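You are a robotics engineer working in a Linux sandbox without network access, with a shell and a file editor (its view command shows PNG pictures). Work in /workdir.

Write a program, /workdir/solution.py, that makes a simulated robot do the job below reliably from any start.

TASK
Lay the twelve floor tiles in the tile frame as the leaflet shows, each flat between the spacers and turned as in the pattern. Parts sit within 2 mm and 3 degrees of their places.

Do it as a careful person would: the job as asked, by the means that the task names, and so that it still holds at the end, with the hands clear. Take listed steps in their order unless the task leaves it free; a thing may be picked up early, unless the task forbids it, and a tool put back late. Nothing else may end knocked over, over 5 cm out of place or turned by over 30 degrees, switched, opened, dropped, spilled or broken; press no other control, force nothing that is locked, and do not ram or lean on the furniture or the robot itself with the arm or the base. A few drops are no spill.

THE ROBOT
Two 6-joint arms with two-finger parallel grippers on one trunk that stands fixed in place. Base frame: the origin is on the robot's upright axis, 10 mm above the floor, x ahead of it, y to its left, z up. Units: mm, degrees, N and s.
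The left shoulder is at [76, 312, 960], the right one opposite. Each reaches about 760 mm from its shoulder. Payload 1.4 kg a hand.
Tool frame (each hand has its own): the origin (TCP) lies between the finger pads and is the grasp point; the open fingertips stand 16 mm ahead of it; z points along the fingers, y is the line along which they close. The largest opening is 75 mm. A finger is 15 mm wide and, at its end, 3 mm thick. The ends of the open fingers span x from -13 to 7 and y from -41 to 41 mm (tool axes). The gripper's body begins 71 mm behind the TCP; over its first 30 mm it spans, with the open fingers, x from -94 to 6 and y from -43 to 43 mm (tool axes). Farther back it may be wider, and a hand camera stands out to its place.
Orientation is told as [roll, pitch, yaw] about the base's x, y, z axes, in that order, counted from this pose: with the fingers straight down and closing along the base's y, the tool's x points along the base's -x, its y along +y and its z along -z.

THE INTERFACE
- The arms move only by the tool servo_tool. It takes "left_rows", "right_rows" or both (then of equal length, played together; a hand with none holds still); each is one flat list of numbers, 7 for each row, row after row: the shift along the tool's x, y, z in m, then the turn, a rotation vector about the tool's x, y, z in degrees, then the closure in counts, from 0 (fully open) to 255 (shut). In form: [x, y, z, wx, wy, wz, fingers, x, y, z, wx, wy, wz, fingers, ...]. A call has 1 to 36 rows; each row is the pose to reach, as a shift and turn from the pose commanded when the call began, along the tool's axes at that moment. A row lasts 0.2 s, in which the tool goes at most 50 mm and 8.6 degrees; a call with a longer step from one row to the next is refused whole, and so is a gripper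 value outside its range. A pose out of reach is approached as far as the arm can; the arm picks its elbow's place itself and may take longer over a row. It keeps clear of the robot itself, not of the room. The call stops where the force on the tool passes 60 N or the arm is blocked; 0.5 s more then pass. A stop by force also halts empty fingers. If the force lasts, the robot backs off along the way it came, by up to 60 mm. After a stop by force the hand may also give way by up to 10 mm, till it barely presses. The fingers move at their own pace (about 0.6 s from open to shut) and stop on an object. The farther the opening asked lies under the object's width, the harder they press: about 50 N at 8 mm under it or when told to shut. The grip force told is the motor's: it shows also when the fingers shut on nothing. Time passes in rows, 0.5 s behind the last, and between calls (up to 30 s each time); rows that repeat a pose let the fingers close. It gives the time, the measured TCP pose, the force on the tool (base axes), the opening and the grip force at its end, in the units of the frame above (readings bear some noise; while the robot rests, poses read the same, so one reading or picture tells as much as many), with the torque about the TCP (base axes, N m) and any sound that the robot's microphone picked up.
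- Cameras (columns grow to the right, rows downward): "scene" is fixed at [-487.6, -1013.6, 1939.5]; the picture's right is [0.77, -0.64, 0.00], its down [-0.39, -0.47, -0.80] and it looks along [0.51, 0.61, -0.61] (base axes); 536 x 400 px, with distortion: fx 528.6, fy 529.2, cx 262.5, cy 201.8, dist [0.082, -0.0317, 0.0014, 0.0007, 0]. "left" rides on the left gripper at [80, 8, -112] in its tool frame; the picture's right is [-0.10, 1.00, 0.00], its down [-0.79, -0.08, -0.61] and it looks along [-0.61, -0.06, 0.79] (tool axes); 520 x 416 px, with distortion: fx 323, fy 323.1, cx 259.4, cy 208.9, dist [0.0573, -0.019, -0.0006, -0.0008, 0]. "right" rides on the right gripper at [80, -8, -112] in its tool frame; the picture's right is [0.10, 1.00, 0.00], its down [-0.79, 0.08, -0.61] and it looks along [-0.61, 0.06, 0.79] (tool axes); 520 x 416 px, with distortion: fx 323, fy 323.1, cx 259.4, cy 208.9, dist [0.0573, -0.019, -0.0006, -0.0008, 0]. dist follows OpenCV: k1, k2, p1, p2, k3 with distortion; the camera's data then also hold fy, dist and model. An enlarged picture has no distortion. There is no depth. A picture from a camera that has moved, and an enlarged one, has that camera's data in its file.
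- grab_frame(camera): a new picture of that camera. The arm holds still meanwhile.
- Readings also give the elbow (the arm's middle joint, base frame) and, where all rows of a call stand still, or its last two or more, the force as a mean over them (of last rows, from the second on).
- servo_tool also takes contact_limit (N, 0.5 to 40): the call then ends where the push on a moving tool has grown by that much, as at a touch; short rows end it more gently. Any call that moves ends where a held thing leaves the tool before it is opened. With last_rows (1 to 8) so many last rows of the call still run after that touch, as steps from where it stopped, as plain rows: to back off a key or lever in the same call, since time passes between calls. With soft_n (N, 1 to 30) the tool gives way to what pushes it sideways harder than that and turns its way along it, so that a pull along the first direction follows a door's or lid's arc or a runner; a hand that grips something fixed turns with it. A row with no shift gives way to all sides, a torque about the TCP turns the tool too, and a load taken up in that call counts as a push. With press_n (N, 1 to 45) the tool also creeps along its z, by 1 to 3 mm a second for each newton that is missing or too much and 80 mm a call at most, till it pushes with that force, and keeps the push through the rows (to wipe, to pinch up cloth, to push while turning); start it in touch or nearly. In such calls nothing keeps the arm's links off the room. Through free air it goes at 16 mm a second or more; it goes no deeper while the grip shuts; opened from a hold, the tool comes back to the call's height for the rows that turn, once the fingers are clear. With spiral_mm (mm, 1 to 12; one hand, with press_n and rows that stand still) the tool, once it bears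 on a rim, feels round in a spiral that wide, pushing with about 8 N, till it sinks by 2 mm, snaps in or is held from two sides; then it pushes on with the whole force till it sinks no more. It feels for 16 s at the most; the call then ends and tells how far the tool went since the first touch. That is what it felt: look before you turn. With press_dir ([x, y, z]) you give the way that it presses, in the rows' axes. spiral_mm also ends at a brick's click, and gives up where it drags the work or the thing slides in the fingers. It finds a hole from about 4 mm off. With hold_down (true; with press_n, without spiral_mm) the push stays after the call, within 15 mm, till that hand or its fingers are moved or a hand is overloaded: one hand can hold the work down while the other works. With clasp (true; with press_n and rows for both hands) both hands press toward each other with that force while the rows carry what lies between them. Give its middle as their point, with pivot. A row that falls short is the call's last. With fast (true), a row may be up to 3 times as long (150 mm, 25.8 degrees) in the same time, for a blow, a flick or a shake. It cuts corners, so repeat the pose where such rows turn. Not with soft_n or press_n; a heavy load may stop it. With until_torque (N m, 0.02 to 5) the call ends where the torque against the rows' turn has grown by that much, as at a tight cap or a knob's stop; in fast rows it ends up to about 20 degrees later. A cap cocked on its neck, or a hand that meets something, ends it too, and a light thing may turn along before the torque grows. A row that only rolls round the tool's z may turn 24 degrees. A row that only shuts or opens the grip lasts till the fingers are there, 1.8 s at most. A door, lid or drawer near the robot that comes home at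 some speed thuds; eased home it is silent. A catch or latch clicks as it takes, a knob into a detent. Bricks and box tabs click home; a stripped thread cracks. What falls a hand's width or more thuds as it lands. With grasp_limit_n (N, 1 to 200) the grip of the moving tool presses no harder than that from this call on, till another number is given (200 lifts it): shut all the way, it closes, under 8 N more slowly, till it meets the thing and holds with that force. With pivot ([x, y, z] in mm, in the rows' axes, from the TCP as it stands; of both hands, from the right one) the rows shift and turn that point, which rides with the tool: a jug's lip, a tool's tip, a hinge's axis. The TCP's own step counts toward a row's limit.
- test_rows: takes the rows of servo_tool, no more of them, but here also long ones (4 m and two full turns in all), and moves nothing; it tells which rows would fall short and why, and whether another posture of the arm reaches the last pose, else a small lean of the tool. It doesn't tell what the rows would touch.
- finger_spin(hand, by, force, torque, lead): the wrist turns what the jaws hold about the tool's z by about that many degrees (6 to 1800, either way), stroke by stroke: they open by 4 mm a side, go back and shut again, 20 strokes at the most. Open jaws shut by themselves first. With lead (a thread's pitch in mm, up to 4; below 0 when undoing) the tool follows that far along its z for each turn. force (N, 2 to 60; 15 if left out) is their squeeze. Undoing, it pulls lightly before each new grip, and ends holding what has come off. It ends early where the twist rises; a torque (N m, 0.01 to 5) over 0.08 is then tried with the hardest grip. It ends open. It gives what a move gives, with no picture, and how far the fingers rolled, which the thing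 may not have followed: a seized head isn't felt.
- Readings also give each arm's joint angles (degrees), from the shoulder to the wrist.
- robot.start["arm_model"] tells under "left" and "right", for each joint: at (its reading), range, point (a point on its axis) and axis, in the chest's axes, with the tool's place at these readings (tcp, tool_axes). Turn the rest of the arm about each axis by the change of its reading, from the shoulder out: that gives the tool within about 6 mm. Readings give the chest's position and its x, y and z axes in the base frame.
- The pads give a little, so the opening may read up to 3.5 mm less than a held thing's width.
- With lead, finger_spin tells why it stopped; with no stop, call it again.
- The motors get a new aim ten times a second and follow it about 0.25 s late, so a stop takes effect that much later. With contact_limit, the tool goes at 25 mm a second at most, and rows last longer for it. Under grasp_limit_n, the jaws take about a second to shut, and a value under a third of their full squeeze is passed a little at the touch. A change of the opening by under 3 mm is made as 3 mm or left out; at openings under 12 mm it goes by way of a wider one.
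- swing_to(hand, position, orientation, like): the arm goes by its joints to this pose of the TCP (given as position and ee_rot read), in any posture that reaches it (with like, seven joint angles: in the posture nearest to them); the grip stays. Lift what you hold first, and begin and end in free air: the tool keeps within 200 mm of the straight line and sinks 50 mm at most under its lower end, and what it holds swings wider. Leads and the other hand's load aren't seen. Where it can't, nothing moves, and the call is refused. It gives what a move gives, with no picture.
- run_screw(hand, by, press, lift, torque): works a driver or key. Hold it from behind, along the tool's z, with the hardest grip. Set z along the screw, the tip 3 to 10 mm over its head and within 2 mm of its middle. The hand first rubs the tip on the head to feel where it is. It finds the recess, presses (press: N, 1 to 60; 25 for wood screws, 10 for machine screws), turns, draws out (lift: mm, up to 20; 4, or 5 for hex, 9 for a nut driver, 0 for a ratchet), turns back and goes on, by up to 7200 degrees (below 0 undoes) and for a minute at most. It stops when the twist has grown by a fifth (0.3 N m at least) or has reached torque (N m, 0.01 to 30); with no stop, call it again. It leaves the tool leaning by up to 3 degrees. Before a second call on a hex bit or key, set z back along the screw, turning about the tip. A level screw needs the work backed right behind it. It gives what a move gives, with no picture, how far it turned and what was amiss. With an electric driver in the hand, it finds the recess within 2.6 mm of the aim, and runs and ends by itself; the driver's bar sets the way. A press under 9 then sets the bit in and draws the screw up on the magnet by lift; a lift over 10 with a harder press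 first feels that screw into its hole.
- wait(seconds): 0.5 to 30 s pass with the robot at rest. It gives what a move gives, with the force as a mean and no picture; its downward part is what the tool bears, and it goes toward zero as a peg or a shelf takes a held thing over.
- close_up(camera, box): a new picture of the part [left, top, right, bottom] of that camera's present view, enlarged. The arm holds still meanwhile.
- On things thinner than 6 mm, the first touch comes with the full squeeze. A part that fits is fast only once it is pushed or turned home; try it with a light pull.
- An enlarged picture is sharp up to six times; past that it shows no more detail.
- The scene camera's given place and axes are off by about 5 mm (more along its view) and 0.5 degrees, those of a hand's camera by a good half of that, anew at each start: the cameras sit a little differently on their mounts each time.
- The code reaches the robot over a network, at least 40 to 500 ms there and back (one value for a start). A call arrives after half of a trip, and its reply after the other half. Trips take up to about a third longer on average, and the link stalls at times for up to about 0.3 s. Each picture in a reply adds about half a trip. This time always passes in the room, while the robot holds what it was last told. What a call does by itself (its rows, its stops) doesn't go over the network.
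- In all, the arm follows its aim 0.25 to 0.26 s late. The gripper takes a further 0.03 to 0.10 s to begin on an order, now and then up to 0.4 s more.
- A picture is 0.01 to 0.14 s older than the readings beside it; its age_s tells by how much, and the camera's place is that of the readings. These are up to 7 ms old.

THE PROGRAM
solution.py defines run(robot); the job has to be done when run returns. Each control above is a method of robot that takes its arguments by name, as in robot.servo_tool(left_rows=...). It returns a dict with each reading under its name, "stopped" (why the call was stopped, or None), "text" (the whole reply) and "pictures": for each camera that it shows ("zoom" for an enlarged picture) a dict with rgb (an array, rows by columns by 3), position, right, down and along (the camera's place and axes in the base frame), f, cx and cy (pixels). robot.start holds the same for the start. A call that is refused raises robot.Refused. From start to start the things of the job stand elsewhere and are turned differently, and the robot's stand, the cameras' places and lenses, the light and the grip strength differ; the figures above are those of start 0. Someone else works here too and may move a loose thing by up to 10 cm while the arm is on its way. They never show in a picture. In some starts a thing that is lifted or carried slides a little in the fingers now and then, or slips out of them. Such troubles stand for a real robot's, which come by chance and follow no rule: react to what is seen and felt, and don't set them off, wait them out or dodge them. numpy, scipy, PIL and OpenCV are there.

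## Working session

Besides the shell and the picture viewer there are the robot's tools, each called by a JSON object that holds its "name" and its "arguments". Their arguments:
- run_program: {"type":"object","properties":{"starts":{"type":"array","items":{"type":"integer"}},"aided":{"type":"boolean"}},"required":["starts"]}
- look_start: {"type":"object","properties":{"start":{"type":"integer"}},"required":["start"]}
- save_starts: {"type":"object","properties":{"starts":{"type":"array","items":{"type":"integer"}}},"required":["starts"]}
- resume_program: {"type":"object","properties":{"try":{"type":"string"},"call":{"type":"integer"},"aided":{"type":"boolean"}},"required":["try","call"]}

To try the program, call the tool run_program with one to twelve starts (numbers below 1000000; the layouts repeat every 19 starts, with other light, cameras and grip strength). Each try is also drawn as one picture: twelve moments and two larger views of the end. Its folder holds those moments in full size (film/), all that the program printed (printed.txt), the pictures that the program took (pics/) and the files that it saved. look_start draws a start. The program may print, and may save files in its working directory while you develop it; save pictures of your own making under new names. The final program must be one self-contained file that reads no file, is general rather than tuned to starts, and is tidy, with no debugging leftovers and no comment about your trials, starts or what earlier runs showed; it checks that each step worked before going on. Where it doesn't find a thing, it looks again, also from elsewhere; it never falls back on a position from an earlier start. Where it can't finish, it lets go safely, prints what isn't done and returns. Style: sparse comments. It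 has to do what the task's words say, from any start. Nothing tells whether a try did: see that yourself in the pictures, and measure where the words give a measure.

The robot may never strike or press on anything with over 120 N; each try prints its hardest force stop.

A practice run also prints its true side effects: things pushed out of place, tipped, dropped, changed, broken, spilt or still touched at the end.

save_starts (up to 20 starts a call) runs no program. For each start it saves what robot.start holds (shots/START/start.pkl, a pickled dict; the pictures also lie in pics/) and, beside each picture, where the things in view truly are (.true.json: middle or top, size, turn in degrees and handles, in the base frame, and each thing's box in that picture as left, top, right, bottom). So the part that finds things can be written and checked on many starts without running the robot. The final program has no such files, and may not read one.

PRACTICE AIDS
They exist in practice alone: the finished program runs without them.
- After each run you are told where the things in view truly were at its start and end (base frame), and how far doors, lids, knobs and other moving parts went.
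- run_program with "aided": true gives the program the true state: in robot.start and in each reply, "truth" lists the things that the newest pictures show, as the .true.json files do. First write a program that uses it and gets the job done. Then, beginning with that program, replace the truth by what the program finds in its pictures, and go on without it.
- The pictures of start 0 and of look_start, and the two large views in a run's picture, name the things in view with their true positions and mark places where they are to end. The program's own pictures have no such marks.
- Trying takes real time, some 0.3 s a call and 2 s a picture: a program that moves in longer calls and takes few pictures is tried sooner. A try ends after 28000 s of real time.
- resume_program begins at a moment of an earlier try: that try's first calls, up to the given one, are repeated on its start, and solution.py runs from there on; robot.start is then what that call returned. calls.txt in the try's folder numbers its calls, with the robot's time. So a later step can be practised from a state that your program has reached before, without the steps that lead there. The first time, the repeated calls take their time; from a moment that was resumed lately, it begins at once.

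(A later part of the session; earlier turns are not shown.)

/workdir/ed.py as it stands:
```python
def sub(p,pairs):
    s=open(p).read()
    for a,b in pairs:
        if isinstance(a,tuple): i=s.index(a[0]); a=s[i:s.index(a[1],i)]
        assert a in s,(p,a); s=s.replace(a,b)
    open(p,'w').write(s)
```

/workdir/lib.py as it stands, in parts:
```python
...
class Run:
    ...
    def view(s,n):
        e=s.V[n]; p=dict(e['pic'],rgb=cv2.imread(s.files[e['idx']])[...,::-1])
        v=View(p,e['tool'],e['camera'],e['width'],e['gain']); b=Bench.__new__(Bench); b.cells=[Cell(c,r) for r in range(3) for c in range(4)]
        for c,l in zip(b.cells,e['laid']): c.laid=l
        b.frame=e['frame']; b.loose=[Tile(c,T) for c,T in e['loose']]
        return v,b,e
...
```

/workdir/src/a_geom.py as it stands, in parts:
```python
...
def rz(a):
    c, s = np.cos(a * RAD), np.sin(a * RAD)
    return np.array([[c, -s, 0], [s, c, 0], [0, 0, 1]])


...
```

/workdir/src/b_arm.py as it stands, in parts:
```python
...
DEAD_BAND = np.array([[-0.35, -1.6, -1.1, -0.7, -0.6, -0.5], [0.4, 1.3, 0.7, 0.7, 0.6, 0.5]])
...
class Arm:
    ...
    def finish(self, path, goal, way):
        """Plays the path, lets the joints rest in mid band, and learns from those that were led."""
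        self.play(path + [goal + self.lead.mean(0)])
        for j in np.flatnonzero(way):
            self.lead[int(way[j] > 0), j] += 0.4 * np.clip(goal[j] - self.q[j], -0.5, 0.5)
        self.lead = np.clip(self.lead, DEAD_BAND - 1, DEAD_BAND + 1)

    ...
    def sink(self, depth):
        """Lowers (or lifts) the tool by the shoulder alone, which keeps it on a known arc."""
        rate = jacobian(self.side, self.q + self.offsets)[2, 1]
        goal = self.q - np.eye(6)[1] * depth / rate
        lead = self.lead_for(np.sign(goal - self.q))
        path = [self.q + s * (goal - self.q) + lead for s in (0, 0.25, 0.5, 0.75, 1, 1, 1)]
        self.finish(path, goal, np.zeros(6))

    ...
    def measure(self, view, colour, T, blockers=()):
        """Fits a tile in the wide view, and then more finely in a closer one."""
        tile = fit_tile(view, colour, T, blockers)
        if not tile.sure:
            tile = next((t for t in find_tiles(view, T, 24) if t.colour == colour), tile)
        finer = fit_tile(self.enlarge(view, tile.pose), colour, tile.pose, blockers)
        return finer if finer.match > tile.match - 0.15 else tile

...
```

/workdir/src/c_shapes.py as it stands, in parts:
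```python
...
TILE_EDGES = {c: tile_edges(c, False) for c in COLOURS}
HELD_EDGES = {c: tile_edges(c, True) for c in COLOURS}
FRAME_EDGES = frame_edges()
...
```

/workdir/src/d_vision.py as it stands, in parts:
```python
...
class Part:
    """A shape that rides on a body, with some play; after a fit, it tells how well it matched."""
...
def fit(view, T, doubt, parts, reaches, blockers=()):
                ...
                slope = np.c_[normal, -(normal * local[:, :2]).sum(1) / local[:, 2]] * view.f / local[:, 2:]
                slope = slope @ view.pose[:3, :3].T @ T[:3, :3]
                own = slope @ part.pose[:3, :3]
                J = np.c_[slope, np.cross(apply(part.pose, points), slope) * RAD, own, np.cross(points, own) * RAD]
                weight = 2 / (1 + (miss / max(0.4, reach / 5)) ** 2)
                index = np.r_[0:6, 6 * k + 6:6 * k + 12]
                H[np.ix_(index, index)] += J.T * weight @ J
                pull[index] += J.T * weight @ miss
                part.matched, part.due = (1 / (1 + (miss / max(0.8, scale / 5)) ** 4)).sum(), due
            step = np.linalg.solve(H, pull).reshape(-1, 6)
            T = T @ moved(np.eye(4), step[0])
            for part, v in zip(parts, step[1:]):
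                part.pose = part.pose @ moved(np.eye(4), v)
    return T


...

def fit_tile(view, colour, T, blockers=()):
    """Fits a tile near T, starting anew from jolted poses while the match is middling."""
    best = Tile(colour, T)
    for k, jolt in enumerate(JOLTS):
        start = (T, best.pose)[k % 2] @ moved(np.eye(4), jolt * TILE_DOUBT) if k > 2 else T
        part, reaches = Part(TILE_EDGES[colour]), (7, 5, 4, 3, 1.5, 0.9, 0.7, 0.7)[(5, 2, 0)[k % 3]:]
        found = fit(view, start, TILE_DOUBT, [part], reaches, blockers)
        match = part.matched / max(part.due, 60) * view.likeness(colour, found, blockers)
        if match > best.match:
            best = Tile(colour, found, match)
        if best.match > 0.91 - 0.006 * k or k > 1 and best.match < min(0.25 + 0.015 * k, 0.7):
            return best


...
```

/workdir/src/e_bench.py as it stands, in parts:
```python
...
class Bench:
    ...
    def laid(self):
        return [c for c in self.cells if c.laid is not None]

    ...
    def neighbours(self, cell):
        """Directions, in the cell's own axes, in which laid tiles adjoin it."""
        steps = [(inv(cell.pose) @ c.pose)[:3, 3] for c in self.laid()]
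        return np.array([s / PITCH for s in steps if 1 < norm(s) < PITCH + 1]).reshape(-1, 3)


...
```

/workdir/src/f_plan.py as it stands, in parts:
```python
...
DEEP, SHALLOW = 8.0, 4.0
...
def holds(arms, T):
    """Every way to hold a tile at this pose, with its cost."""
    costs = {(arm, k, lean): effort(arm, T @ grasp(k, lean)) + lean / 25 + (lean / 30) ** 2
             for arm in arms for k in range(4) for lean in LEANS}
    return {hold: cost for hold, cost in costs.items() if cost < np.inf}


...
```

```bash
cd /workdir && cat src/e_bench.py src/f_plan.py
```

```text
# ---------------------------------------------------------------- what is known of the bench

ARM_DOUBT = np.array([0.8, 0.7, 1.2, 2, 2.5, 2.5, 8, 5, 6, 0.4, 0.7, 0.01])
LAID_PLAY = (0.7, 0.7, 0.1, 0.05, 0.05, 1)
NEAR_DOUBT, FAR_DOUBT = np.array([6, 6, 3, 1, 1, 1]), np.array([12, 12, 15, 3, 3, 3])


NOTE = []


class Bench:
    """The frame, the tiles, and each arm's errors, which are learnt from views of the frame."""

    def __init__(self, arms):
        self.arms = arms
        self.cells = [Cell(column, row) for row in range(3) for column in range(4)]
        self.loose = []
        self.frame = None
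        self.state = np.zeros(28)
        self.cov = np.diag(np.r_[ARM_DOUBT, ARM_DOUBT, np.full(4, 50)] ** 2)
        for arm in arms:
            self.update(lambda x: (self.tool(arm, x) - arm.reading)[:3, 3], np.full(3, 3.0))

    def tool(self, arm, state):
        x = state[12 * self.arms.index(arm):]
        return forward(arm.side, arm.q + x[:6]) @ moved(np.eye(4), x[6:12])

    def update(self, misfit, noise):
        """One Kalman step toward misfit(state) == 0."""
        error = misfit(self.state)
        H = np.array([misfit(self.state + d) - error for d in np.eye(28) * 0.01]).T * 100
        gain = self.cov @ H.T @ inv(H @ self.cov @ H.T + np.diag(noise ** 2))
        self.state, self.cov = self.state - gain @ error, self.cov - gain @ H @ self.cov
        for arm, x in zip(self.arms, self.state[:24].reshape(2, 12)):
            arm.offsets, arm.flange = x[:6], moved(np.eye(4), x[6:])

    def learn(self, arm, seen, afresh=False):
        """Takes in a sighting of the frame; afresh where it is new or has been moved."""
        def frame(x):
            return pose(x[24:27], rz(x[27]))

        if afresh:
            self.state[24:] = *seen[:3, 3], yaw_of(seen)
            self.cov[24:], self.cov[:, 24:] = 0, 0
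        self.cov[24:, 24:] += np.diag([50, 50, 50, 50] if afresh else [0.3, 0.3, 0, 0.1]) ** 2
        tool_in_frame = inv(seen) @ arm.tool
        self.update(lambda x: gap(frame(x) @ tool_in_frame, self.tool(arm, x)), np.repeat([1, 0.25], 3))
        self.frame = frame(self.state)

    def laid(self):
        return [c for c in self.cells if c.laid is not None]

    def missing(self):
        """How many tiles are neither laid nor known to lie about."""
        open_cells = [c.colour for c in self.cells if c.laid is None]
        return sum(max(0, open_cells.count(c) - sum(t.colour == c for t in self.loose)) for c in COLOURS)

    def on_frame(self, tile):
        return (abs(apply(inv(self.frame) @ tile.pose, TILE_OUTLINE)[:, :2]) < RIM_OUT).all(1).any()

    def covered(self, tile):
        return any(apart(t.pose, tile.pose) < 2 * HALF and t.pose[2, 3] > tile.pose[2, 3] + 4 for t in self.loose)

    def fit_frame(self, view, guesses, doubt, blockers=()):
        """The frame's pose as this view shows it, or None, and how many edge points tell so.
        The poorer the best match so far, the more often the fit starts anew from a jolted pose."""
        share, matched, best = 0, 0, None
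        for k, jolt in enumerate(JOLTS):
            start = guesses[k % len(guesses)] if share < 0.4 or k % 3 < 2 else best
            start = start @ moved(np.eye(4), jolt * doubt * (k >= len(guesses)))
            parts = [Part(FRAME_EDGES)] + [Part(TILE_EDGES[c.colour], c.laid, LAID_PLAY, True) for c in self.laid()]
            reaches = (12, 9, 6, 4, 3, 2, 1, 0.6, 0.6)[3 * (k % 4 < 2):]
            T = fit(view, start, doubt, parts, reaches, blockers)
            count, due = sum(p.matched for p in parts), max(100, sum(p.due for p in parts))
            if count / due > share:
                share, matched, best = count / due, count, T
            if share > 0.9 - 0.0025 * k:
                return best, matched
        return None, 0

    def sight_frame(self, arm, view, blockers=()):
        """Follows the frame from close by; gives its pose where the arm now reckons it."""
        seen, _ = self.fit_frame(view, [self.frame], NEAR_DOUBT, blockers)
        if seen is None or tilt_of(seen) > 4:
            raise FrameLost("the frame is not where it was")
        self.learn(arm, seen, afresh=norm(gap(inv(seen) @ view.tool, inv(self.frame) @ view.tool)[:3]) > 8)
        correction = arm.tool @ inv(view.tool)
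        view.tool, view.pose = arm.tool, correction @ view.pose
        return correction @ seen

    def sight_tiles(self, view, plane, radius):
        """Brings the list of loose tiles up to date within the radius of the plane's origin."""
        found = find_tiles(view, plane, radius, self.loose)
        for tile in list(self.loose):
            others = [t.pose for t in self.loose if t is not tile]
            inside = abs((inv(plane) @ tile.pose)[:2, 3]).max() < radius - 25
            in_sight = inside and view.shows(apply(tile.pose, 1.3 * TILE_OUTLINE), others).mean() > 0.9
            if in_sight or any(apart(tile.pose, t.pose) < 36 for t in found):
                self.loose.remove(tile)
        self.loose += found
        self.drop_laid()
        return [t for t in found if t in self.loose]

    def drop_laid(self):
        """Strikes the tiles that are laid from the list of loose ones."""
        for T in (self.frame @ c.laid for c in self.laid()):
            self.loose = [t for t in self.loose if apart(t.pose, T) > 22 or t.pose[2, 3] > T[2, 3] + 9]

    def seated(self, view, frame, cell):
        """The pose, in the frame, of a tile that lies flat and rightly turned in the cell, or None."""
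        others = [frame @ c.laid for c in self.laid()]
        flat = Part(TILE_EDGES[cell.colour], cell.pose, LAID_PLAY)
        fit(view, frame, RIGID, [flat], (3, 2, 1, 0.6, 0.6), others)
        free = fit_tile(view, cell.colour, frame @ flat.pose, others)
        shift, off = gap(flat.pose, cell.pose), gap(inv(frame) @ free.pose, cell.pose)
        NOTE[:] = off, shift, free.match, flat.matched / max(flat.due, 1), flat.due
        level = free.sure and norm(off[3:5]) < 3.2 and off[2] < 2.2 and flat.matched > 0.7 * flat.due
        if level and norm(shift[:2]) < 1.9 and abs(shift[5]) < 2.8:
            return flat.pose

    def finger_room(self, tile, k, depth):
        """The narrower of the two gaps that the fingers would stand in."""
        things = [apply(t.pose, TILE_OUTLINE) for t in self.loose if t is not tile]
        things += [apply(self.frame @ c.laid, TILE_OUTLINE) for c in self.laid()]
        x, y, z = apply(inv(tile.pose @ pose(rot=rz(90 * k))), np.vstack(things + [apply(self.frame, RIM_OUTLINE)])).T
        return (abs(y[(abs(x) < 13 + depth) & (z > -depth - 0.5)]) - HALF).min(initial=40)

    def neighbours(self, cell):
        """Directions, in the cell's own axes, in which laid tiles adjoin it."""
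        steps = [(inv(cell.pose) @ c.pose)[:3, 3] for c in self.laid()]
        return np.array([s / PITCH for s in steps if 1 < norm(s) < PITCH + 1]).reshape(-1, 3)


class FrameLost(Setback):
    pass
# ---------------------------------------------------------------- planning

DEEP, SHALLOW = 8.0, 4.0
LEANS = (0, 8, 16, 22, 28, 33, 38)
FINGERTIPS = np.array([(x, y, 16) for x in (-5.5, 6.5) for y in (-HALF, HALF)])


def grasp(k, lean, depth=DEEP):
    """The tool's pose on a tile: only the thin fingertips reach down beside it."""
    rot = facing(90 * k, lean)
    p = -rot @ (min(3, lean / 5), 0, 16)
    p[2] = -depth - (FINGERTIPS @ rot.T)[:, 2].min()
    return pose(p, rot)


def effort(arm, T):
    """How awkward it is to work at this pose; infinite where it is out of reach."""
    margin = min(arm.margin(T), arm.margin(raised(T, 50)) + 2)
    if margin < 3:
        return np.inf
    overhang = apply(T, [(-94, y, -71) for y in (-50, 50)])[:, 0].max() - 640
    return 0.15 * max(0, 12 - margin) + 0.03 * max(0, overhang)


def holds(arms, T):
    """Every way to hold a tile at this pose, with its cost."""
    costs = {(arm, k, lean): effort(arm, T @ grasp(k, lean)) + lean / 25 + (lean / 30) ** 2
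             for arm in arms for k in range(4) for lean in LEANS}
    return {hold: cost for hold, cost in costs.items() if cost < np.inf}


def plan(bench, cell, spot, failures):
    """The best tile to take next, how to hold it, and where to set it down if it must be turned,
    handed over or cleared off the frame. None where no tile can be brought to the cell."""
    beside = bench.neighbours(cell)
    into = {hold: cost + 0.7 * abs(beside @ rz(90 * hold[1])[:, 1]).sum()
            for hold, cost in holds(bench.arms, bench.frame @ cell.pose).items()}
    yaws = [] if spot is None else range(0, 360, 15)
    stages = [(T, holds(bench.arms, T)) for T in (pose(spot, rz(yaw)) for yaw in yaws)]
    options = []
    for tile in bench.loose:
        fitting = tile.colour == cell.colour
        in_the_way = bench.on_frame(tile) or any(
            bench.covered(t) and apart(t.pose, tile.pose) < 2 * HALF for t in bench.loose)
        if bench.covered(tile) or not (fitting or in_the_way):
            continue
        rooms = [max(bench.finger_room(tile, k, DEEP), min(8, bench.finger_room(tile, k, SHALLOW))) for k in (0, 1)]
        out = {hold: cost + 0.5 * max(0, 16 - rooms[hold[1] % 2]) + 3 * max(0, 8 - rooms[hold[1] % 2]) - 100 * in_the_way
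               + sum(apart(tile.pose, T) < 20 and (4 + 8 * (k == hold[1])) for T, k in failures)
               for hold, cost in holds(bench.arms, tile.pose).items()}
        options += [(out[hold] + into[hold], tile, hold, None) for hold in out if fitting and hold in into]
        for T, there in stages:
            onward = min((there[hold] + into[hold] for hold in into if hold in there), default=np.inf)
            onward = min(onward, 30) if in_the_way else onward
            options += [(out[hold] + there[hold] + onward + 6, tile, hold, T) for hold in out if hold in there]
    cost, *choice = min(options, key=lambda option: option[0], default=(np.inf,))
    return choice if cost < np.inf else None
```

```bash
cd /workdir && cat src/g_job.py; cat dev/trace.py
```

```text
# ---------------------------------------------------------------- the job

BENCH_GUESS = 760
FRAME_SEARCH = [(500, 100), (480, 240), (520, -40), (400, 100), (600, 100), (480, 380), (480, -180)]
TILE_SEARCH = [(440, 330), (440, 520), (570, 520), (570, 330), (440, -180), (440, -380), (570, -380), (570, -180),
               (440, 80), (590, 80), (310, 80), (320, 400), (320, -250), (480, 680), (480, -540)]
PICK_LIMITS = np.array([1.2, 1.2, 0.7, 1.2, 1.2, 1.2])
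HOVER_LIMITS = np.array([1.5, 1.5, 3, 1.5, 1.5, 1.5])
CELL_LIMITS = np.array([0.4, 0.4, 1.8, 1.2, 1.2, 0.5])
SPACER_HEIGHT = THICK - SEATED_TOP + SPACER_TOP
UNDERSIDE = pose((0, 0, -THICK))
MOST_STEPS, MOST_SETBACKS = 120, 30


class Job:
    def __init__(self, robot):
        self.arms = [Arm(robot, name) for name in SIDES]
        self.bench = Bench(self.arms)
        self.spot, self.held, self.origin, self.frame_found = None, None, None, False
        self.failures, self.trail, self.given_up, self.rounds = [], [], 0, 0

    # ---- getting about

    def rim_level(self):
        return BENCH_GUESS if self.bench.frame is None else self.bench.frame[2, 3]

    def lifted(self, T):
        return raised(T, max(0, self.rim_level() + 66 - T[2, 3]))

    def travel(self, arm, T):
        stations = [self.lifted(arm.tool), self.lifted(T), T]
        arm.go(*[B for A, B in zip([arm.tool] + stations, stations) if B is T or norm(gap(A, B)) > 2])

    def park(self, arm):
        if not arm.parked:
            self.travel(arm, pose((260, 470 * arm.side, 970), facing(0)))
            arm.parked = True

    def visit(self, arm, T):
        for other in self.arms:
            if other is not arm:
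                self.park(other)
        self.travel(arm, T)

    def look_at(self, point, distance=380, swing=0, arms=None):
        """Looks at a point with the first arm that can; gives the arm and the view, or Nones."""
        for arm in arms or sorted(self.arms, key=lambda a: (not a.holding, -a.side * (point[1] + 20))):
            T = arm.viewpoint(np.array(point, float), distance, swing)
            if T is not None:
                self.visit(arm, T)
                return arm, arm.look()
        return None, None

    # ---- finding things

    def calibrate_camera(self, arm):
        best = 0
        for y, lean in ((200, -10), (330, -10), (120, 10)):
            self.visit(arm, pose((270, y * arm.side, 900), facing(0, lean)))
            pictures = []
            for opening in (22, 49, FULL_OPENING):
                arm.grip(opening)
                pictures.append((arm.snap(TIPS), arm.width))
            camera, share = fit_camera(pictures, arm.mount)
            if share > best:
                arm.camera, best = camera, share
            if share > 0.8:
                break

    def catch_frame(self, arm, view, near, radius):
        """Seeks the frame in a view; gives its pose if most of it shows, and where to look next."""
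        score, guesses = guess_frame(view, pose(near), radius)
        if score < 0.15:
            return None, None
        if self.bench.frame is not None:
            guesses = [T @ pose(rot=rz(180 * (T[:2, 0] @ self.bench.frame[:2, 0] < 0))) for T in guesses]
        blockers = [view.tool @ self.held.pose] if arm.holding else []
        seen, matched = self.bench.fit_frame(view, guesses, FAR_DOUBT, blockers)
        if seen is None or tilt_of(seen) > 9:
            return None, guesses[0]
        return seen if matched > 300 else None, seen

    def find_frame(self):
        known = [] if self.bench.frame is None else [self.bench.frame[:2, 3]]
        for swing, place in itertools.product((0, 35), known + FRAME_SEARCH):
            point = (*place, self.rim_level())
            for _ in range(3):
                arm, view = self.look_at(point, swing=swing)
                seen, guess = self.catch_frame(arm, view, point, 240) if arm else (None, None)
                if seen is not None:
                    self.bench.learn(arm, seen, afresh=True)
                    self.frame_found = True
                    return
                if guess is None:
                    break
                point = guess[:3, 3]
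        raise Setback("the frame is nowhere to be seen")

    def calibrate_arm(self, arm):
        for distance, swing in ((380, 0), (300, 50), (300, -50), (260, 0)):
            _, view = self.look_at(self.bench.frame[:3, 3], distance, swing, [arm])
            seen = view and self.catch_frame(arm, view, self.bench.frame[:3, 3], 48)[0]
            if seen is not None:
                self.bench.learn(arm, seen)
        arm.calibrated = True

    def survey(self):
        """Looks for missing tiles, first where one was last handled, and from ever new sides."""
        for (distance, swing), place in itertools.product(((340, 0), (300, 40), (300, -40)), self.trail + TILE_SEARCH):
            if self.bench.missing() <= self.given_up:
                break
            point = (*place, self.rim_level() + 7)
            arm, view = self.look_at(point, distance - 30 * self.rounds, swing + 15 * self.rounds)
            if arm:
                self.bench.sight_tiles(view, pose(point), 230)
        self.given_up = self.bench.missing()

    def spot_is_free(self, place):
        taken = [apply(self.bench.frame, RIM_OUTLINE)] + [apply(t.pose, 1.6 * TILE_OUTLINE) for t in self.bench.loose]
        return norm(np.vstack(taken)[:, :2] - place[:2], axis=1).min() > 60

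    def find_spot(self):
        """A bare patch of bench between the arms, for turning tiles and handing them over."""
        level, self.spot = self.rim_level() - RIM_HEIGHT, None
        for swing, centre in itertools.product((0, 30), ((330, 0), (330, -90), (330, 90), (420, -100))):
            arm, view = self.look_at((*centre, level), 330, swing)
            if not arm:
                continue
            rgb, valid = view.plan(pose((*centre, level)), 80, 2)
            image = np.log(cv2.medianBlur(np.clip(rgb, 1, 255).astype(np.uint8), 9) + 10.0)
            busy = (np.hypot(*np.gradient(image, axis=(0, 1))).max(2) > 0.035) | ~valid
            room = 2 * cv2.distanceTransform(np.pad(~busy, 1).astype(np.uint8), cv2.DIST_L2, 5)[1:-1, 1:-1]
            places = centre + 2 * (np.argwhere(room[::3, ::3] > 55) * 3 - 80)
            for place in sorted(places, key=lambda p: norm(p - (340, 0))):
                if place[0] >= 250 and self.spot_is_free(place):
                    self.spot = np.array([*place, level + THICK])
                    return

    def sight_held(self, arm, view):
        """Measures how the tile sits between the fingers."""
        tile = arm.measure(view, self.held.colour, view.tool @ self.held.pose)
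        if not (tile.sure and arm.holding):
            raise Setback("the tile is not seen in the fingers")
        self.held.pose = inv(view.tool) @ tile.pose
        return tile.pose

    def sight_cell(self, arm, cell):
        view = arm.look()
        tile = self.sight_held(arm, view)
        return self.bench.sight_frame(arm, view, [tile]) @ cell.pose

    # ---- handling a tile

    def pick(self, tile, hold):
        """Takes the tile up; False where it turns out to lie otherwise than planned."""
        arm, k, lean = hold
        self.trail = [tile.pose[:2, 3]]
        self.failures.append((tile.pose, k))
        self.visit(arm, raised(tile.pose @ grasp(k, lean), 42))
        found = self.bench.sight_tiles(arm.look(), pose(tile.pose[:3, 3]), 150)
        same = [t for t in found if t.colour == tile.colour and apart(t.pose, tile.pose) < 25
                and abs(wrap(yaw_of(t.pose) - yaw_of(tile.pose))) < 10]
        if tile in self.bench.loose:
            self.bench.loose.remove(tile)
        if not same or self.bench.covered(same[0]):
            return False
        tile = same[0]
        self.reach_round(arm, tile, k, lean)
        self.held, self.origin = Tile(tile.colour, inv(arm.tool) @ tile.pose), tile.pose
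        self.bench.loose.remove(tile)
        arm.grip(0)
        if not arm.holding:
            raise Setback("the fingers shut on something else")
        arm.go(raised(arm.tool, 20), pace=6)
        self.failures.pop()
        return True

    def reach_round(self, arm, tile, k, lean):
        """Brings the open fingers down on either side of the tile, less deep where room is short."""
        depth = max(DEEP, SHALLOW, key=lambda d: min(8, self.bench.finger_room(tile, k, d)))
        hand, spare = grasp(k, lean, depth), np.clip((self.bench.finger_room(tile, k, depth) - 3) / 2, 0.8, 8)
        arm.grip(2 * (HALF + spare))
        above = tile.pose @ pose((0, 0, depth + 7)) @ hand
        arm.go(above, pace=10)
        arm.settle(above, HOVER_LIMITS * min(1, spare / 3))
        arm.go(tile.pose @ hand, pace=4)
        for _ in range(4):
            arm.settle(tile.pose @ hand, PICK_LIMITS)
            seen = arm.measure(arm.look(), tile.colour, tile.pose, [t.pose for t in self.bench.loose if t is not tile])
            if not seen.sure:
                raise Setback("the tile is not between the fingers")
            tile.pose = seen.pose
            if arm.misfit(tile.pose @ hand, PICK_LIMITS, np.eye(4))[0] < 1.5:
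                return
        raise Setback("the fingers do not get round the tile")

    def let_go(self, arm, opening):
        arm.grip(opening)
        self.held = None
        arm.sink(-8)
        arm.go(raised(arm.tool, 30), pace=10)
        arm.grip(FULL_OPENING)

    def set_down(self, arm, T):
        """Lowers the tile till the bench bears it."""
        self.visit(arm, raised(T, 25) @ inv(self.held.pose))
        with contextlib.suppress(Setback):
            self.sight_held(arm, arm.look())
        target = T @ inv(self.held.pose)
        arm.go(raised(target, 8), pace=8)
        arm.settle(raised(target, 8), 2 * HOVER_LIMITS)
        for depth in (8, 14, 20):
            arm.go(raised(target, -depth), pace=3)
            if arm.tool[2, 3] > target[2, 3] - depth + 4:
                break
        self.bench.loose.append(Tile(self.held.colour, arm.tool @ self.held.pose))
        self.let_go(arm, 2 * HALF + 10)

    def lay(self, arm, cell):
        away = -2 * self.bench.neighbours(cell).sum(0)
        self.visit(arm, self.bench.frame @ cell.pose @ pose(away + (0, 0, 34)) @ inv(self.held.pose))
        for attempt in range(5):
            seat = self.sight_cell(arm, cell)
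            above, beside = (seat @ pose(away + (0, 0, height)) @ inv(self.held.pose) for height in (24, 12))
            if arm.margin(seat @ inv(self.held.pose)) < 0:
                raise Setback("the cell is out of reach with this hold")
            arm.go(above, pace=8)
            arm.settle(above, HOVER_LIMITS)
            arm.go(beside, pace=4)
            if self.insert(arm, cell, (0, 0, 0.5, -0.5, 0.8)[attempt]):
                self.let_go(arm, 2 * HALF + 3)
                return
            arm.sink(-8)
            arm.go(above, pace=6)
        raise Setback("the tile does not go into its cell")

    def insert(self, arm, cell, outward):
        """Centres the tile just over the spacers and sinks it; True if it is then between them."""
        for attempt in range(6):
            seat = self.sight_cell(arm, cell)
            target = pose(rz(arm.q[0])[:, 0] * outward) @ seat @ pose((0, 0, SPACER_HEIGHT + 5 - THICK))
            point = self.held.pose @ UNDERSIDE
            if arm.misfit(target, CELL_LIMITS, point, 5.7)[0] < 1.3 + 0.1 * attempt:
                break
            arm.settle(target, CELL_LIMITS, point, 5.7)
        else:
            return False
        for _ in range(3):
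            height = (inv(seat) @ arm.tool @ self.held.pose)[2, 3]
            if height < 3.2:
                break
            arm.sink(height - 1.5)
        seat = self.sight_cell(arm, cell)
        return apply(inv(seat) @ arm.tool @ self.held.pose, TILE_OUTLINE)[:, 2].max() < SPACER_HEIGHT - 0.3

    def inspect(self, cell):
        """Looks closely at a cell, and counts its tile as laid only if it is seated there."""
        bench, cell.laid, view = self.bench, None, None
        for swing in (0, 40, -40):
            arm, new_view = self.look_at((bench.frame @ cell.pose)[:3, 3], 235, swing,
                                         sorted(self.arms, key=lambda a: a.parked))
            if not arm:
                continue
            view = new_view
            frame = bench.sight_frame(arm, view, [bench.frame @ cell.pose])
            cell.laid = bench.seated(arm.enlarge(view, frame @ cell.pose), frame, cell)
            if cell.laid is not None:
                bench.drop_laid()
                return True
        if view:
            bench.sight_tiles(view, bench.frame @ cell.pose, 120)
        return False

    # ---- the whole job

    def fill(self, cell):
        """One step toward having the cell filled; False where no tile can be brought to it."""
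        bench = self.bench
        seat = bench.frame @ cell.pose
        self.failures = self.failures[-12:]
        if any(t.colour == cell.colour and (abs(gap(t.pose, seat)) < 6).all() for t in bench.loose) and self.inspect(cell):
            return True
        if self.spot is None or not self.spot_is_free(self.spot):
            self.find_spot()
        choice = plan(bench, cell, self.spot, self.failures)
        if choice is None:
            return False
        tile, hold, stage = choice
        if self.pick(tile, hold):
            if stage is None:
                self.lay(hold[0], cell)
                self.trail = [seat[:2, 3]]
                self.inspect(cell)
            else:
                self.set_down(hold[0], stage)
        return True

    def free_hands(self):
        """Sets down a tile that is still held, and draws closed fingers clear."""
        for arm in self.arms:
            if arm.holding and self.held:
                if self.spot is None or not self.spot_is_free(self.spot):
                    self.find_spot()
                spot = self.origin[:3, 3] if self.spot is None else self.spot
                places = [pose(spot, rz(yaw)) for yaw in range(0, 360, 15)]
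                self.set_down(arm, max(places, key=lambda T: arm.margin(T @ inv(self.held.pose))))
            elif arm.closure:
                self.trail.insert(0, arm.tool[:2, 3])
                self.let_go(arm, arm.width + 4)

    def step(self):
        """Does the next thing that is due; False when there is none."""
        for arm in self.arms:
            if arm.camera is arm.mount:
                self.calibrate_camera(arm)
        if not self.frame_found:
            self.find_frame()
        self.free_hands()
        for arm in self.arms[::-1]:
            if not arm.calibrated:
                self.calibrate_arm(arm)
        self.survey()
        if any(self.fill(cell) for cell in self.order() if cell.laid is None):
            for cell in self.bench.cells:
                cell.checked = False
            return True
        for cell in self.order():
            if cell.laid is not None and not cell.checked:
                cell.checked = self.inspect(cell)
                if not cell.checked:
                    return True
        self.given_up, self.rounds = 0, self.rounds + 1
        return len(self.bench.laid()) < len(self.bench.cells) and self.rounds < 3

    def order(self):
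        """Row by row from the far one, and along each row toward the robot."""
        row_way, column_way = np.sign(self.bench.frame[0, [1, 0]] + 1e-9)
        return sorted(self.bench.cells, key=lambda c: (-row_way * c.row, -column_way * c.column))

    def work(self):
        setbacks = 0
        for _ in range(MOST_STEPS):
            try:
                if not self.step():
                    break
            except Setback as setback:
                print(f"Setback: {setback}.")
                self.frame_found &= not isinstance(setback, FrameLost)
                setbacks += 1
                if setbacks > MOST_SETBACKS:
                    break
        for _ in range(3):
            with contextlib.suppress(Setback):
                self.free_hands()
                for arm in self.arms:
                    self.park(arm)
        undone = [f"{c.colour} tile in row {c.row + 1}, column {c.column + 1}" for c in self.bench.cells if not c.checked]
        print("Not laid, or not seen to be seated: " + "; ".join(undone) if undone else "All twelve tiles are laid.")


def run(robot):
    Job(robot).work()
import pickle, time, traceback, functools
np.set_printoptions(precision=2,suppress=True,linewidth=220,floatmode='fixed')
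OUT=open('trace.txt','w'); VIEWS=[]; N={'calls':0}; JOB=[]; DEPTH=[0]
def say(*a):
    print(f"[{N['calls']:4d}]"+' '*DEPTH[0],*a,file=OUT,flush=True)
class Counted:
    def __init__(s,r): s.r=r; s.start=r.start; s.Refused=r.Refused
    def __getattr__(s,n):
        def f(**k):
            N['calls']+=1; d=getattr(s.r,n)(**k); N['last']=d
            if d.get('stopped') or 'as far as' in d['text'] or 'sound' in d['text']: say('REPLY',n,d.get('stopped'),[l for l in d['text'].split('\n') if not l.startswith(('left_','right_','chest','time_s'))])
            return d
        return f
def show(x):
    if isinstance(x,np.ndarray) and x.shape==(4,4): return f"<{x[:3,3]} y{yaw_of(x):.1f} t{tilt_of(x):.1f}>"
    if isinstance(x,Arm): return x.name[0].upper()
    if isinstance(x,Tile): return f"{x.colour}{show(x.pose)} {x.match:.2f}"
    if isinstance(x,Cell): return f"cell{x.column}{x.row}"
    if isinstance(x,View): return f"v{x.n}"
    if isinstance(x,(list,tuple)): return '('+', '.join(map(show,x))+')'
    if isinstance(x,float): return f'{x:.2f}'
    if isinstance(x,(Job,Bench)): return ''
    return str(x)
def wrapf(owner,name,before=True,after=None):
    f=owner[name] if isinstance(owner,dict) else getattr(owner,name)
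    def g(*a,**k):
        if before: say(name,*map(show,a))
        DEPTH[0]+=1; c=N['calls']
        try: r=f(*a,**k)
        except Setback as e:
            if name=='step': say('!!',e)
            raise
        finally: DEPTH[0]-=1
        if after: say(' ->',name,after(r,a,k,N['calls']-c))
        return r
    if isinstance(owner,dict): owner[name]=g
    else: setattr(owner,name,g)
_look=Arm.look; _snap=Arm.snap
def snap(s,box):
    p=_snap(s,box); N['pic']=p; N['snaps']=N.get('snaps',0)+1; return p
_enlarge=Arm.enlarge
def enlarge(s,w,T):
    v=record(s,_enlarge(s,w,T)); VIEWS[-1].update(wide=w.n,at=T); return v
def look(s): return record(s,_look(s))
def record(s,v):
    v.n=N['calls']; j=JOB[0]; p=dict(N['pic']); p.pop('rgb')
    VIEWS.append(dict(n=v.n,tag=N.get('tag'),idx=N['snaps']-1,arm=s.name,pic=p,tool=v.tool,camera=s.camera,width=s.width,gain=np.median(s.gains,axis=0),q=s.q,frame=j.bench.frame,
      laid=[c.laid for c in j.bench.cells],held=j.held and (j.held.colour,j.held.pose),loose=[(t.colour,t.pose) for t in j.bench.loose])); return v
Arm.look=look; Arm.enlarge=enlarge; Arm.snap=snap
G=globals()
def rel(T): return gap(T,np.eye(4))
for n in ('set_down','find_frame','find_spot','fill'):
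    if hasattr(Job,n): wrapf(Job,n)
wrapf(Job,'pick',True,lambda r,a,k,c:f"{r} w={a[2][0].width} f={a[2][0].reply[a[2][0].name+'_gripper_force']} calls={c}")
wrapf(Job,'step',False)
wrapf(Job,'insert',False,lambda r,a,k,c:f"{r} calls={c}")
wrapf(Bench,'seated',False,lambda r,a,k,c:f"{show(a[3])} {r is not None} {show(NOTE)}")
wrapf(Job,'sight_cell',False,lambda r,a,k,c:f"off {rel(inv(r)@a[1].tool@a[0].held.pose)} tips {apply(inv(a[0].held.pose),FINGERTIPS)[:,2].min():.1f}")
wrapf(Job,'catch_frame',False,lambda r,a,k,c:show(r))
wrapf(Bench,'sight_tiles',False,lambda r,a,k,c:f"{len(r)} found, {len(a[0].loose)} loose")
wrapf(Arm,'settle',False,lambda r,a,k,c:f"calls={c} {a[0].misfit(a[1],a[2],a[3] if len(a)>3 else np.eye(4),a[4] if len(a)>4 else 0)[0]:.2f}")
_sink=Arm.sink
def sink(s,d):
    b=s.tool; _sink(s,d); d>0 and say('sink',round(d,1),gap(s.tool,b)[:3])
Arm.sink=sink
wrapf(G,'fit_camera',False,lambda r,a,k,c:f"{r[0][:3,3]-a[1][:3,3]} {r[1]:.2f}")
wrapf(G,'plan',False,lambda r,a,k,c:show(r))
_learn=Bench.learn; OBS=[]
def learn(s,arm,seen,afresh=False):
    OBS.append((N['calls'],arm.name,arm.q,inv(arm.tool)@seen,afresh))
    if s.frame is not None:
        e=gap(s.frame@inv(seen)@arm.tool,arm.tool)
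        if afresh or norm(e[:3])>2.5 or norm(e[3:])>1: say('learn',arm.name,afresh,e)
    _learn(s,arm,seen,afresh)
Bench.learn=learn
_init=Job.__init__
def init(s,robot): JOB.append(s); _init(s,robot)
Job.__init__=init
_run=run
def run(robot):
    t=time.time()
    try: _run(Counted(robot))
    except Exception: say(traceback.format_exc()); print(traceback.format_exc()[-600:])
    finally:
        say('state',JOB[0].bench.state,'spot',JOB[0].spot,'real',round(time.time()-t),'cpu',round(time.process_time()))
        pickle.dump(dict(views=VIEWS,obs=OBS),open('log.pkl','wb'))
```

```bash
cd /workdir && cat st.py ed.py; ls; ls tries 2>/dev/null | tail -20; python3 st.py 016 | tail -30; grep -n "DEEP\|SHALLOW\|DEPTH" src_bak1/*.py
```

```text
import sys,re,glob,numpy as np
num=lambda s:np.array([float(x) for x in re.findall(r'-?\d+\.\d+',s)])
ok=[]
for d in sorted(glob.glob(f'runs/{sys.argv[1]}*')):
    L=open(d+'/trace.txt').read().split('\n'); cnt={}; sights=[]; sunk=False; pre=None
    for l in L:
        if ' fill ' in l: cell=l.split()[-1]
        if re.search(r'\] +pick ',l): hold=l[l.rindex('('):].replace(' ','')
        if 'sight_cell' in l: sights.append(num(l))
        if '] ' in l and ' sink ' in l and not sunk: sunk=True; pre=sights[-1]
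        if '-> insert' in l:
            calls=l.split('=')[-1]
            if 'True' in l: ok.append((int(calls),*sights[-1]))
            else:
                cnt[cell]=cnt.get(cell,0)+1
                if cnt[cell]<=2: print(d[9:],l[1:5],cell,hold,calls,*((pre[:3].round(1),'->',sights[-1].round(1)) if sunk else ('no settle',sights[-1].round(1))))
            sunk=False
ok=np.array(ok); np.set_printoptions(precision=1,suppress=True); print(len(ok)); print(np.percentile(ok,[0,10,50,90,100],axis=0))
def sub(p,pairs):
    s=open(p).read()
    for a,b in pairs:
        if isinstance(a,tuple): i=s.index(a[0]); a=s[i:s.index(a[1],i)]
        assert a in s,(p,a); s=s.replace(a,b)
    open(p,'w').write(s)
an1.py
build.py
c1.py
c2.py
c3.py
c4.py
calib.py
cb.py
cc.py
d1.py
d10.py
d11.py
d12.py
d13.py
d2.py
d3.py
d4.py
d5.py
d6.py
d7.py
d8.py
d9.py
dev
e1.py
ed.py
explib.py
f1.py
h1.py
ins.sh
keep
kin.py
kin0.py
lib.py
m.py
mont.py
ov.py
pics
reach.py
runs
shots
solution.py
src
src_bak1
st.py
start0
sv.py
t1.py
t2.py
t3.py
tr.sh
trace.txt
v
src_bak1/e_bench.py:121:        return (abs(y[(abs(x) < 19) & (z > -GRIP_DEPTH - 0.5)]) - HALF).min(initial=40)
src_bak1/f_plan.py:3:GRIP_DEPTH = 5.5
src_bak1/f_plan.py:12:    p[2] = -GRIP_DEPTH - (FINGERTIPS @ rot.T)[:, 2].min()
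src_bak1/g_job.py:183:        above = tile.pose @ pose((0, 0, GRIP_DEPTH + 7)) @ handTraceback (most recent call last):
  File "/workdir/st.py", line 10, in <module>
    if '] ' in l and ' sink ' in l and not sunk: sunk=True; pre=sights[-1]
                                                                ~~~~~~^^^^
IndexError: list index out of range
```

```bash
cd /workdir && ls runs | tail -32 | tr '\n' ' '; python3 st.py 017 | cut -c1-170 | tail -32; python3 st.py 015 2>&1| cut -c1-170 | tail -16
```

```text
010_start2 010_start3 010_start4 010_start5 010_start6 010_start7 010_start9 011_start9 012_start9 013_start0 013_start11 013_start3 013_start6 014_start11 015_start6 016_start0 016_start11 016_start13 016_start17 016_start3 016_start4 016_start6 017_start0 017_start11 017_start13 017_start3 017_start4 017_start6 018_start0 018_start6 019_start0 020_start6 start0 1148 cell12 (L,3,0) 11 [ 3.2 -0.8 10.6] -> [ 2.  -0.2  8.1 -0.  -0.4  0.1 -8. ]
start0 1297 cell02 (R,1,16) 72 no settle [-2.   2.6  8.1  1.6  0.2  0.2 -8.6]
start0 1385 cell02 (R,1,16) 72 no settle [-0.9  3.2  9.1  1.9 -0.5  0.2 -8.5]
start11  417 cell31 (L,2,0) 11 [0.4 1.8 9.6] -> [ 0.3  1.5  8.9  0.6 -0.7 -0.2 -8.5]
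start11  443 cell31 (L,2,0) 20 [ 0.3  2.7 10. ] -> [ 0.3  2.2  8.8  0.9 -0.1  0.  -8.5]
start13  484 cell31 (L,0,22) 14 [0.2 1.9 8.6] -> [ 0.2  1.9  8.6  0.8 -0.6  0.1 -8.1]
start13  714 cell22 (L,1,0) 12 [ 2.7 -0.6 10.2] -> [ 1.6 -0.5  8.3 -0.4 -0.6 -0.1 -8.3]
start13  737 cell22 (L,1,0) 17 [ 3.3 -1.1 10. ] -> [ 2.4 -0.8  8.   0.5 -0.8  0.1 -8.3]
start3  212 cell20 (L,2,28) 18 [-0.9  1.2  9.3] -> [-0.7  1.2  8.9  0.7 -0.2  0.  -8.3]
start3  236 cell20 (L,2,28) 18 [-1.8  1.8 11.8] -> [-1.9  1.8  9.7  0.6 -0.2 -0.2 -8.2]
start3  296 cell30 (L,2,22) 14 [-1.7  1.2 11.3] -> [-0.9  0.7  7.8  1.  -0.3  0.3 -7.7]
start4  223 cell20 (L,2,0) 32 [-0.1  2.1  9.4] -> [-0.   1.9  8.9  0.9  0.2  0.1 -8.7]
start4  257 cell20 (L,2,0) 27 [-0.6  2.5 10.2] -> [-0.4  2.   9.2  0.6  0.2  0.3 -8.8]
start4  338 cell30 (L,0,0) 13 [ 0.2  3.  10.3] -> [ 0.1  1.7  8.2 -0.1 -0.1 -0.2 -7.9]
start4  359 cell30 (L,0,0) 15 [0.2 2.8 9.2] -> [ 0.2  2.   7.7  0.8  0.4 -0.2 -8.1]
start4  641 cell21 (L,3,0) 54 [ 3.  -0.8  9.8] -> [ 3.3 -0.9  9.7  0.2 -0.7 -0.1 -9.3]
start4  683 cell21 (L,3,0) 35 [ 3.1 -0.5 10. ] -> [ 3.  -0.4  9.7 -0.5 -0.6  0.4 -9.2]
start4  772 cell31 (L,3,16) 11 [ 2.7 -0.3  9.8] -> [ 1.9 -0.2  8.4 -0.4 -0.1 -0.1 -7.7]
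start4  803 cell31 (L,3,16) 25 [ 2.3 -0.2  8.8] -> [ 2.  -0.1  8.2 -0.2 -0.8  0.  -7.8]
start4  972 cell12 (L,0,33) 29 [-0.6 -2.2  9.6] -> [-0.6 -2.2  9.2 -0.5  0.  -0.4 -8.8]
start4  990 cell12 (L,0,33) 12 [-0.6 -2.2  9.8] -> [-0.4 -1.9  9.3 -0.5 -0.7 -0.2 -8.8]
start4 1092 cell22 (L,0,0) 16 [-0.6 -2.4 10.2] -> [-0.2 -2.   9.3 -0.6 -0.8  0.2 -8.8]
start4 1111 cell22 (L,0,0) 13 [-0.3 -2.6 10.1] -> [-0.4 -2.2  9.2 -0.9 -0.1 -0.  -8.9]
start6  258 cell10 (L,2,38) 72 no settle [ 1.4 -1.4  4.2  0.4 -0.4 -0.  -7.5]
start6  344 cell10 (L,2,38) 72 no settle [ 1.4 -1.2  4.6  0.4 -0.4  0.3 -7.5]
start6 3338 cell02 (R,3,0) 21 [2.2 1.  9.6] -> [ 1.9  0.9  9.   0.1 -0.7 -0.  -8.7]
72
[[ 9.  -1.2 -2.4  0.2 -1.4 -1.1 -0.5 -9.4]
 [11.  -0.6 -0.8  1.2 -0.6 -0.5 -0.2 -9. ]
 [16.  -0.1 -0.2  2.5  0.  -0.1  0.  -8. ]
 [29.   0.6  0.7  3.3  0.5  0.4  0.2 -7.1]
 [53.   1.4  1.3  4.4  0.8  0.8  0.7 -0.6]]
Traceback (most recent call last):
  File "/workdir/st.py", line 5, in <module>
    L=open(d+'/trace.txt').read().split('\n'); cnt={}; sights=[]; sunk=False; pre=None
      ~~~~^^^^^^^^^^^^^^^^
FileNotFoundError: [Errno 2] No such file or directory: 'runs/015_start6/trace.txt'
```

```bash
cd /workdir && cp -r src src_bak2 && python3 - <<'E'
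from ed import sub
sub('src/f_plan.py',[("DEEP, SHALLOW = 8.0, 4.0","DEEP, SHALLOW = 8.0, 4.5")])
sub('src/b_arm.py',[("DEAD_BAND - 1, DEAD_BAND + 1","DEAD_BAND - 2, DEAD_BAND + 2"),
 ("tile = fit_tile(view, colour, T, blockers)","tile = fit_tile(view, colour, T, blockers, CLOSE_EDGES)"),
 ("colour, tile.pose, blockers)","colour, tile.pose, blockers, CLOSE_EDGES)")])
sub('src/c_shapes.py',[("HELD_EDGES","CLOSE_EDGES")])
sub('src/d_vision.py',[("def fit_tile(view, colour, T, blockers=()):","def fit_tile(view, colour, T, blockers=(), edges=TILE_EDGES):"),
 ("Part(TILE_EDGES[colour]), (7","Part(edges[colour]), (7"),("scale / 5)","scale / 4)")])
sub('src/g_job.py',[("CELL_LIMITS = np.array([0.4, 0.4, 1.8,","CELL_LIMITS = np.array([0.4, 0.4, 2.4,"),
 ("def pick(self, tile, hold):","def pick(self, tile, hold, depth):"),
 ("self.reach_round(arm, tile, k, lean)","self.reach_round(arm, tile, k, lean, depth)"),
 ("def reach_round(self, arm, tile, k, lean):","def reach_round(self, arm, tile, k, lean, depth):"),
 ("depth = max(DEEP, SHALLOW, key","depth = max(depth, SHALLOW, key"),
 ("        if self.pick(tile, hold):\n","        tight = stage is None and bench.fingers_in_joints(cell, hold[1])\n        if self.pick(tile, hold, SHALLOW if tight else DEEP):\n"),
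 ("tile = arm.measure(view, self.held.colour, view.tool @ self.held.pose)","laid = [self.bench.frame @ c.laid for c in self.bench.laid()]\n        tile = arm.measure(view, self.held.colour, view.tool @ self.held.pose, laid)"),
 ("""        for _ in range(3):
            height =""","""        for extra in (-1.5, 2, 6):
            height ="""),("arm.sink(height - 1.5)","arm.sink(height + extra)")])
sub('src/f_plan.py',[(("    beside = bench.neighbours(cell)","    yaws ="),"""    into = {hold: cost + 0.7 * bench.fingers_in_joints(cell, hold[1])
            for hold, cost in holds(bench.arms, bench.frame @ cell.pose).items()}
""")])
sub('src/e_bench.py',[("""PITCH + 1]).reshape(-1, 3)
""","""PITCH + 1]).reshape(-1, 3)

    def fingers_in_joints(self, cell, k):
        return round(abs(self.neighbours(cell) @ rz(90 * k)[:, 1]).sum())
""")])
E
cat lib.py; cat tr.sh; ./tr.sh 017_start0 985 1060 | cut -c1-200
```

```text
import glob,pickle,sys,json,time
for f in sorted(glob.glob('/workdir/src/[a-h]_*.py')): exec(compile(open(f).read(),f,'exec'))
from sv import mont
np.set_printoptions(precision=2,suppress=True,linewidth=200,floatmode='fixed')
def truth(s):
    out={}
    for f in sorted(glob.glob(f'/workdir/shots/{s}/pics/*.true.json')):
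        for t in json.load(open(f))['things']: out[(t['name'],*t['centre'][:2])]=t
    return list(out.values())
def dots(im,view,pts,c=(0,255,0),r=0):
    for p in view.project(pts)[0]:
        if abs(p).max()<2000: cv2.circle(im,(int(round(p[0])),int(round(p[1]))),r,c,-1)
def bgr(view): return np.clip(view.rgb[...,::-1],0,255).astype(np.uint8).copy()
class Run:
    def __init__(s,d):
        s.d=d if d.startswith('runs') else 'runs/'+d; L=pickle.load(open(s.d+'/log.pkl','rb')); s.V={v['n']:v for v in L['views']}; s.obs=L['obs']
        import os,shutil
        k='keep/'+s.d[5:]
        if not os.path.exists(k): os.makedirs('keep',exist_ok=True); shutil.move(s.d+'/pics',k)
        s.files=sorted(glob.glob(k+'/*_zoom.png'),key=lambda f:int(f.split('/')[-1].split('_')[0]))
        for i,v in enumerate(L['views']): v.setdefault('idx',i+6)
    def view(s,n):
        e=s.V[n]; p=dict(e['pic'],rgb=cv2.imread(s.files[e['idx']])[...,::-1])
        v=View(p,e['tool'],e['camera'],e['width'],e['gain']); b=Bench.__new__(Bench); b.cells=[Cell(c,r) for r in range(3) for c in range(4)]
        for c,l in zip(b.cells,e['laid']): c.laid=l
        b.frame=e['frame']; b.loose=[Tile(c,T) for c,T in e['loose']]
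        return v,b,e
def overlay(v,items,sc=2,box=None):
    im=cv2.resize(bgr(v),None,fx=sc,fy=sc,interpolation=cv2.INTER_CUBIC)
    for edges,T,bl in items:
        P,px,n,due=v.find_edges(edges,T,2,bl); eye=apply(inv(T),v.pose[:3,3]); E=edges[(edges[:,11:].reshape(-1,2,4)@(*eye,-1)>0).all(1)]
        if len(E):
            E=E[v.shows(apply(T,E[:,:3]),bl)]
            for p in v.project(apply(T,E[:,:3]))[0]: cv2.circle(im,tuple(int(round(x)) for x in (p+.5)*sc-.5),1,(255,0,255),-1)
        at=v.project(apply(T,P))[0]; m=((px-at)*n).sum(1)
        for p in at[abs(m)<.9]: cv2.circle(im,tuple(int(round(x)) for x in (p+.5)*sc-.5),1,(0,255,0),-1)
    return im if box is None else im[box[1]*sc:box[3]*sc,box[0]*sc:box[2]*sc]
def grid(ims,cols,out='v/tmp.png'):
    ims=list(ims)
    while len(ims)%cols: ims.append(ims[0]*0)
    cv2.imwrite(out,np.vstack([np.hstack(ims[k:k+cols]) for k in range(0,len(ims),cols)]))
#!/bin/bash
# compact trace: tr.sh RUN from to
awk -v a=${2:-0} -v b=${3:-99999} '{n=substr($0,2,4)+0} n>=a&&n<=b' runs/$1/trace.txt | grep -v "settle\|catch_frame\|^.......... *pick  \|fill \|learn\|REPLY" | awk '/sight_cell/{n++; if(n>1) next} !/sight_cell|sink/{n=0} {print}' | grep -v sink | tr -s ' ' | cut -c1-140
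[ 987] -> sight_cell off [ 0.47 2.49 9.58 0.76 0.02 -0.02] tips -7.8
[ 995] -> insert True calls=19
[1002] -> seated cell32 True ([-0.28 0.50 -0.01 -0.18 0.08 0.13], [-0.28 0.50 -0.00 -0.00 0.00 0.13], 0.99, 0.98, 100)
[1002] -> plan (blue<[ 443.71 -115.92 758.20] y1.6 t0.9> 0.96, (L, 3, 28), None)
[1002] pick blue<[ 443.71 -115.92 758.20] y1.6 t0.9> 0.96 (L, 3, 28)
[1005] -> sight_tiles 3 found, 4 loose
[1014] -> pick True w=48.0 f=49.5 calls=12
[1016] !! left arm: stopped in row 13 (left hand): the held thing left the tool; the commanded pose is now the measured one
[1020] -> plan (blue<[ 440.75 -198.05 761.91] y-91.9 t1.0> 0.94, (R, 0, 0), <[338.00 -4.00 745.62] y0.0 t0.0>)
[1020] pick blue<[ 440.75 -198.05 761.91] y-91.9 t1.0> 0.94 (R, 0, 0)
[1026] -> sight_tiles 1 found, 3 loose
[1026] -> pick False w=75.0 f=0.0 calls=6
[1026] -> plan (blue<[ 452.95 -280.02 755.89] y-91.6 t0.4> 0.98, (R, 0, 0), <[338.00 -4.00 745.62] y0.0 t0.0>)
[1026] pick blue<[ 452.95 -280.02 755.89] y-91.6 t0.4> 0.98 (R, 0, 0)
[1028] -> sight_tiles 1 found, 3 loose
[1045] -> pick True w=48.2 f=50.1 calls=19
[1045] set_down R <[338.00 -4.00 745.62] y0.0 t0.0>
```

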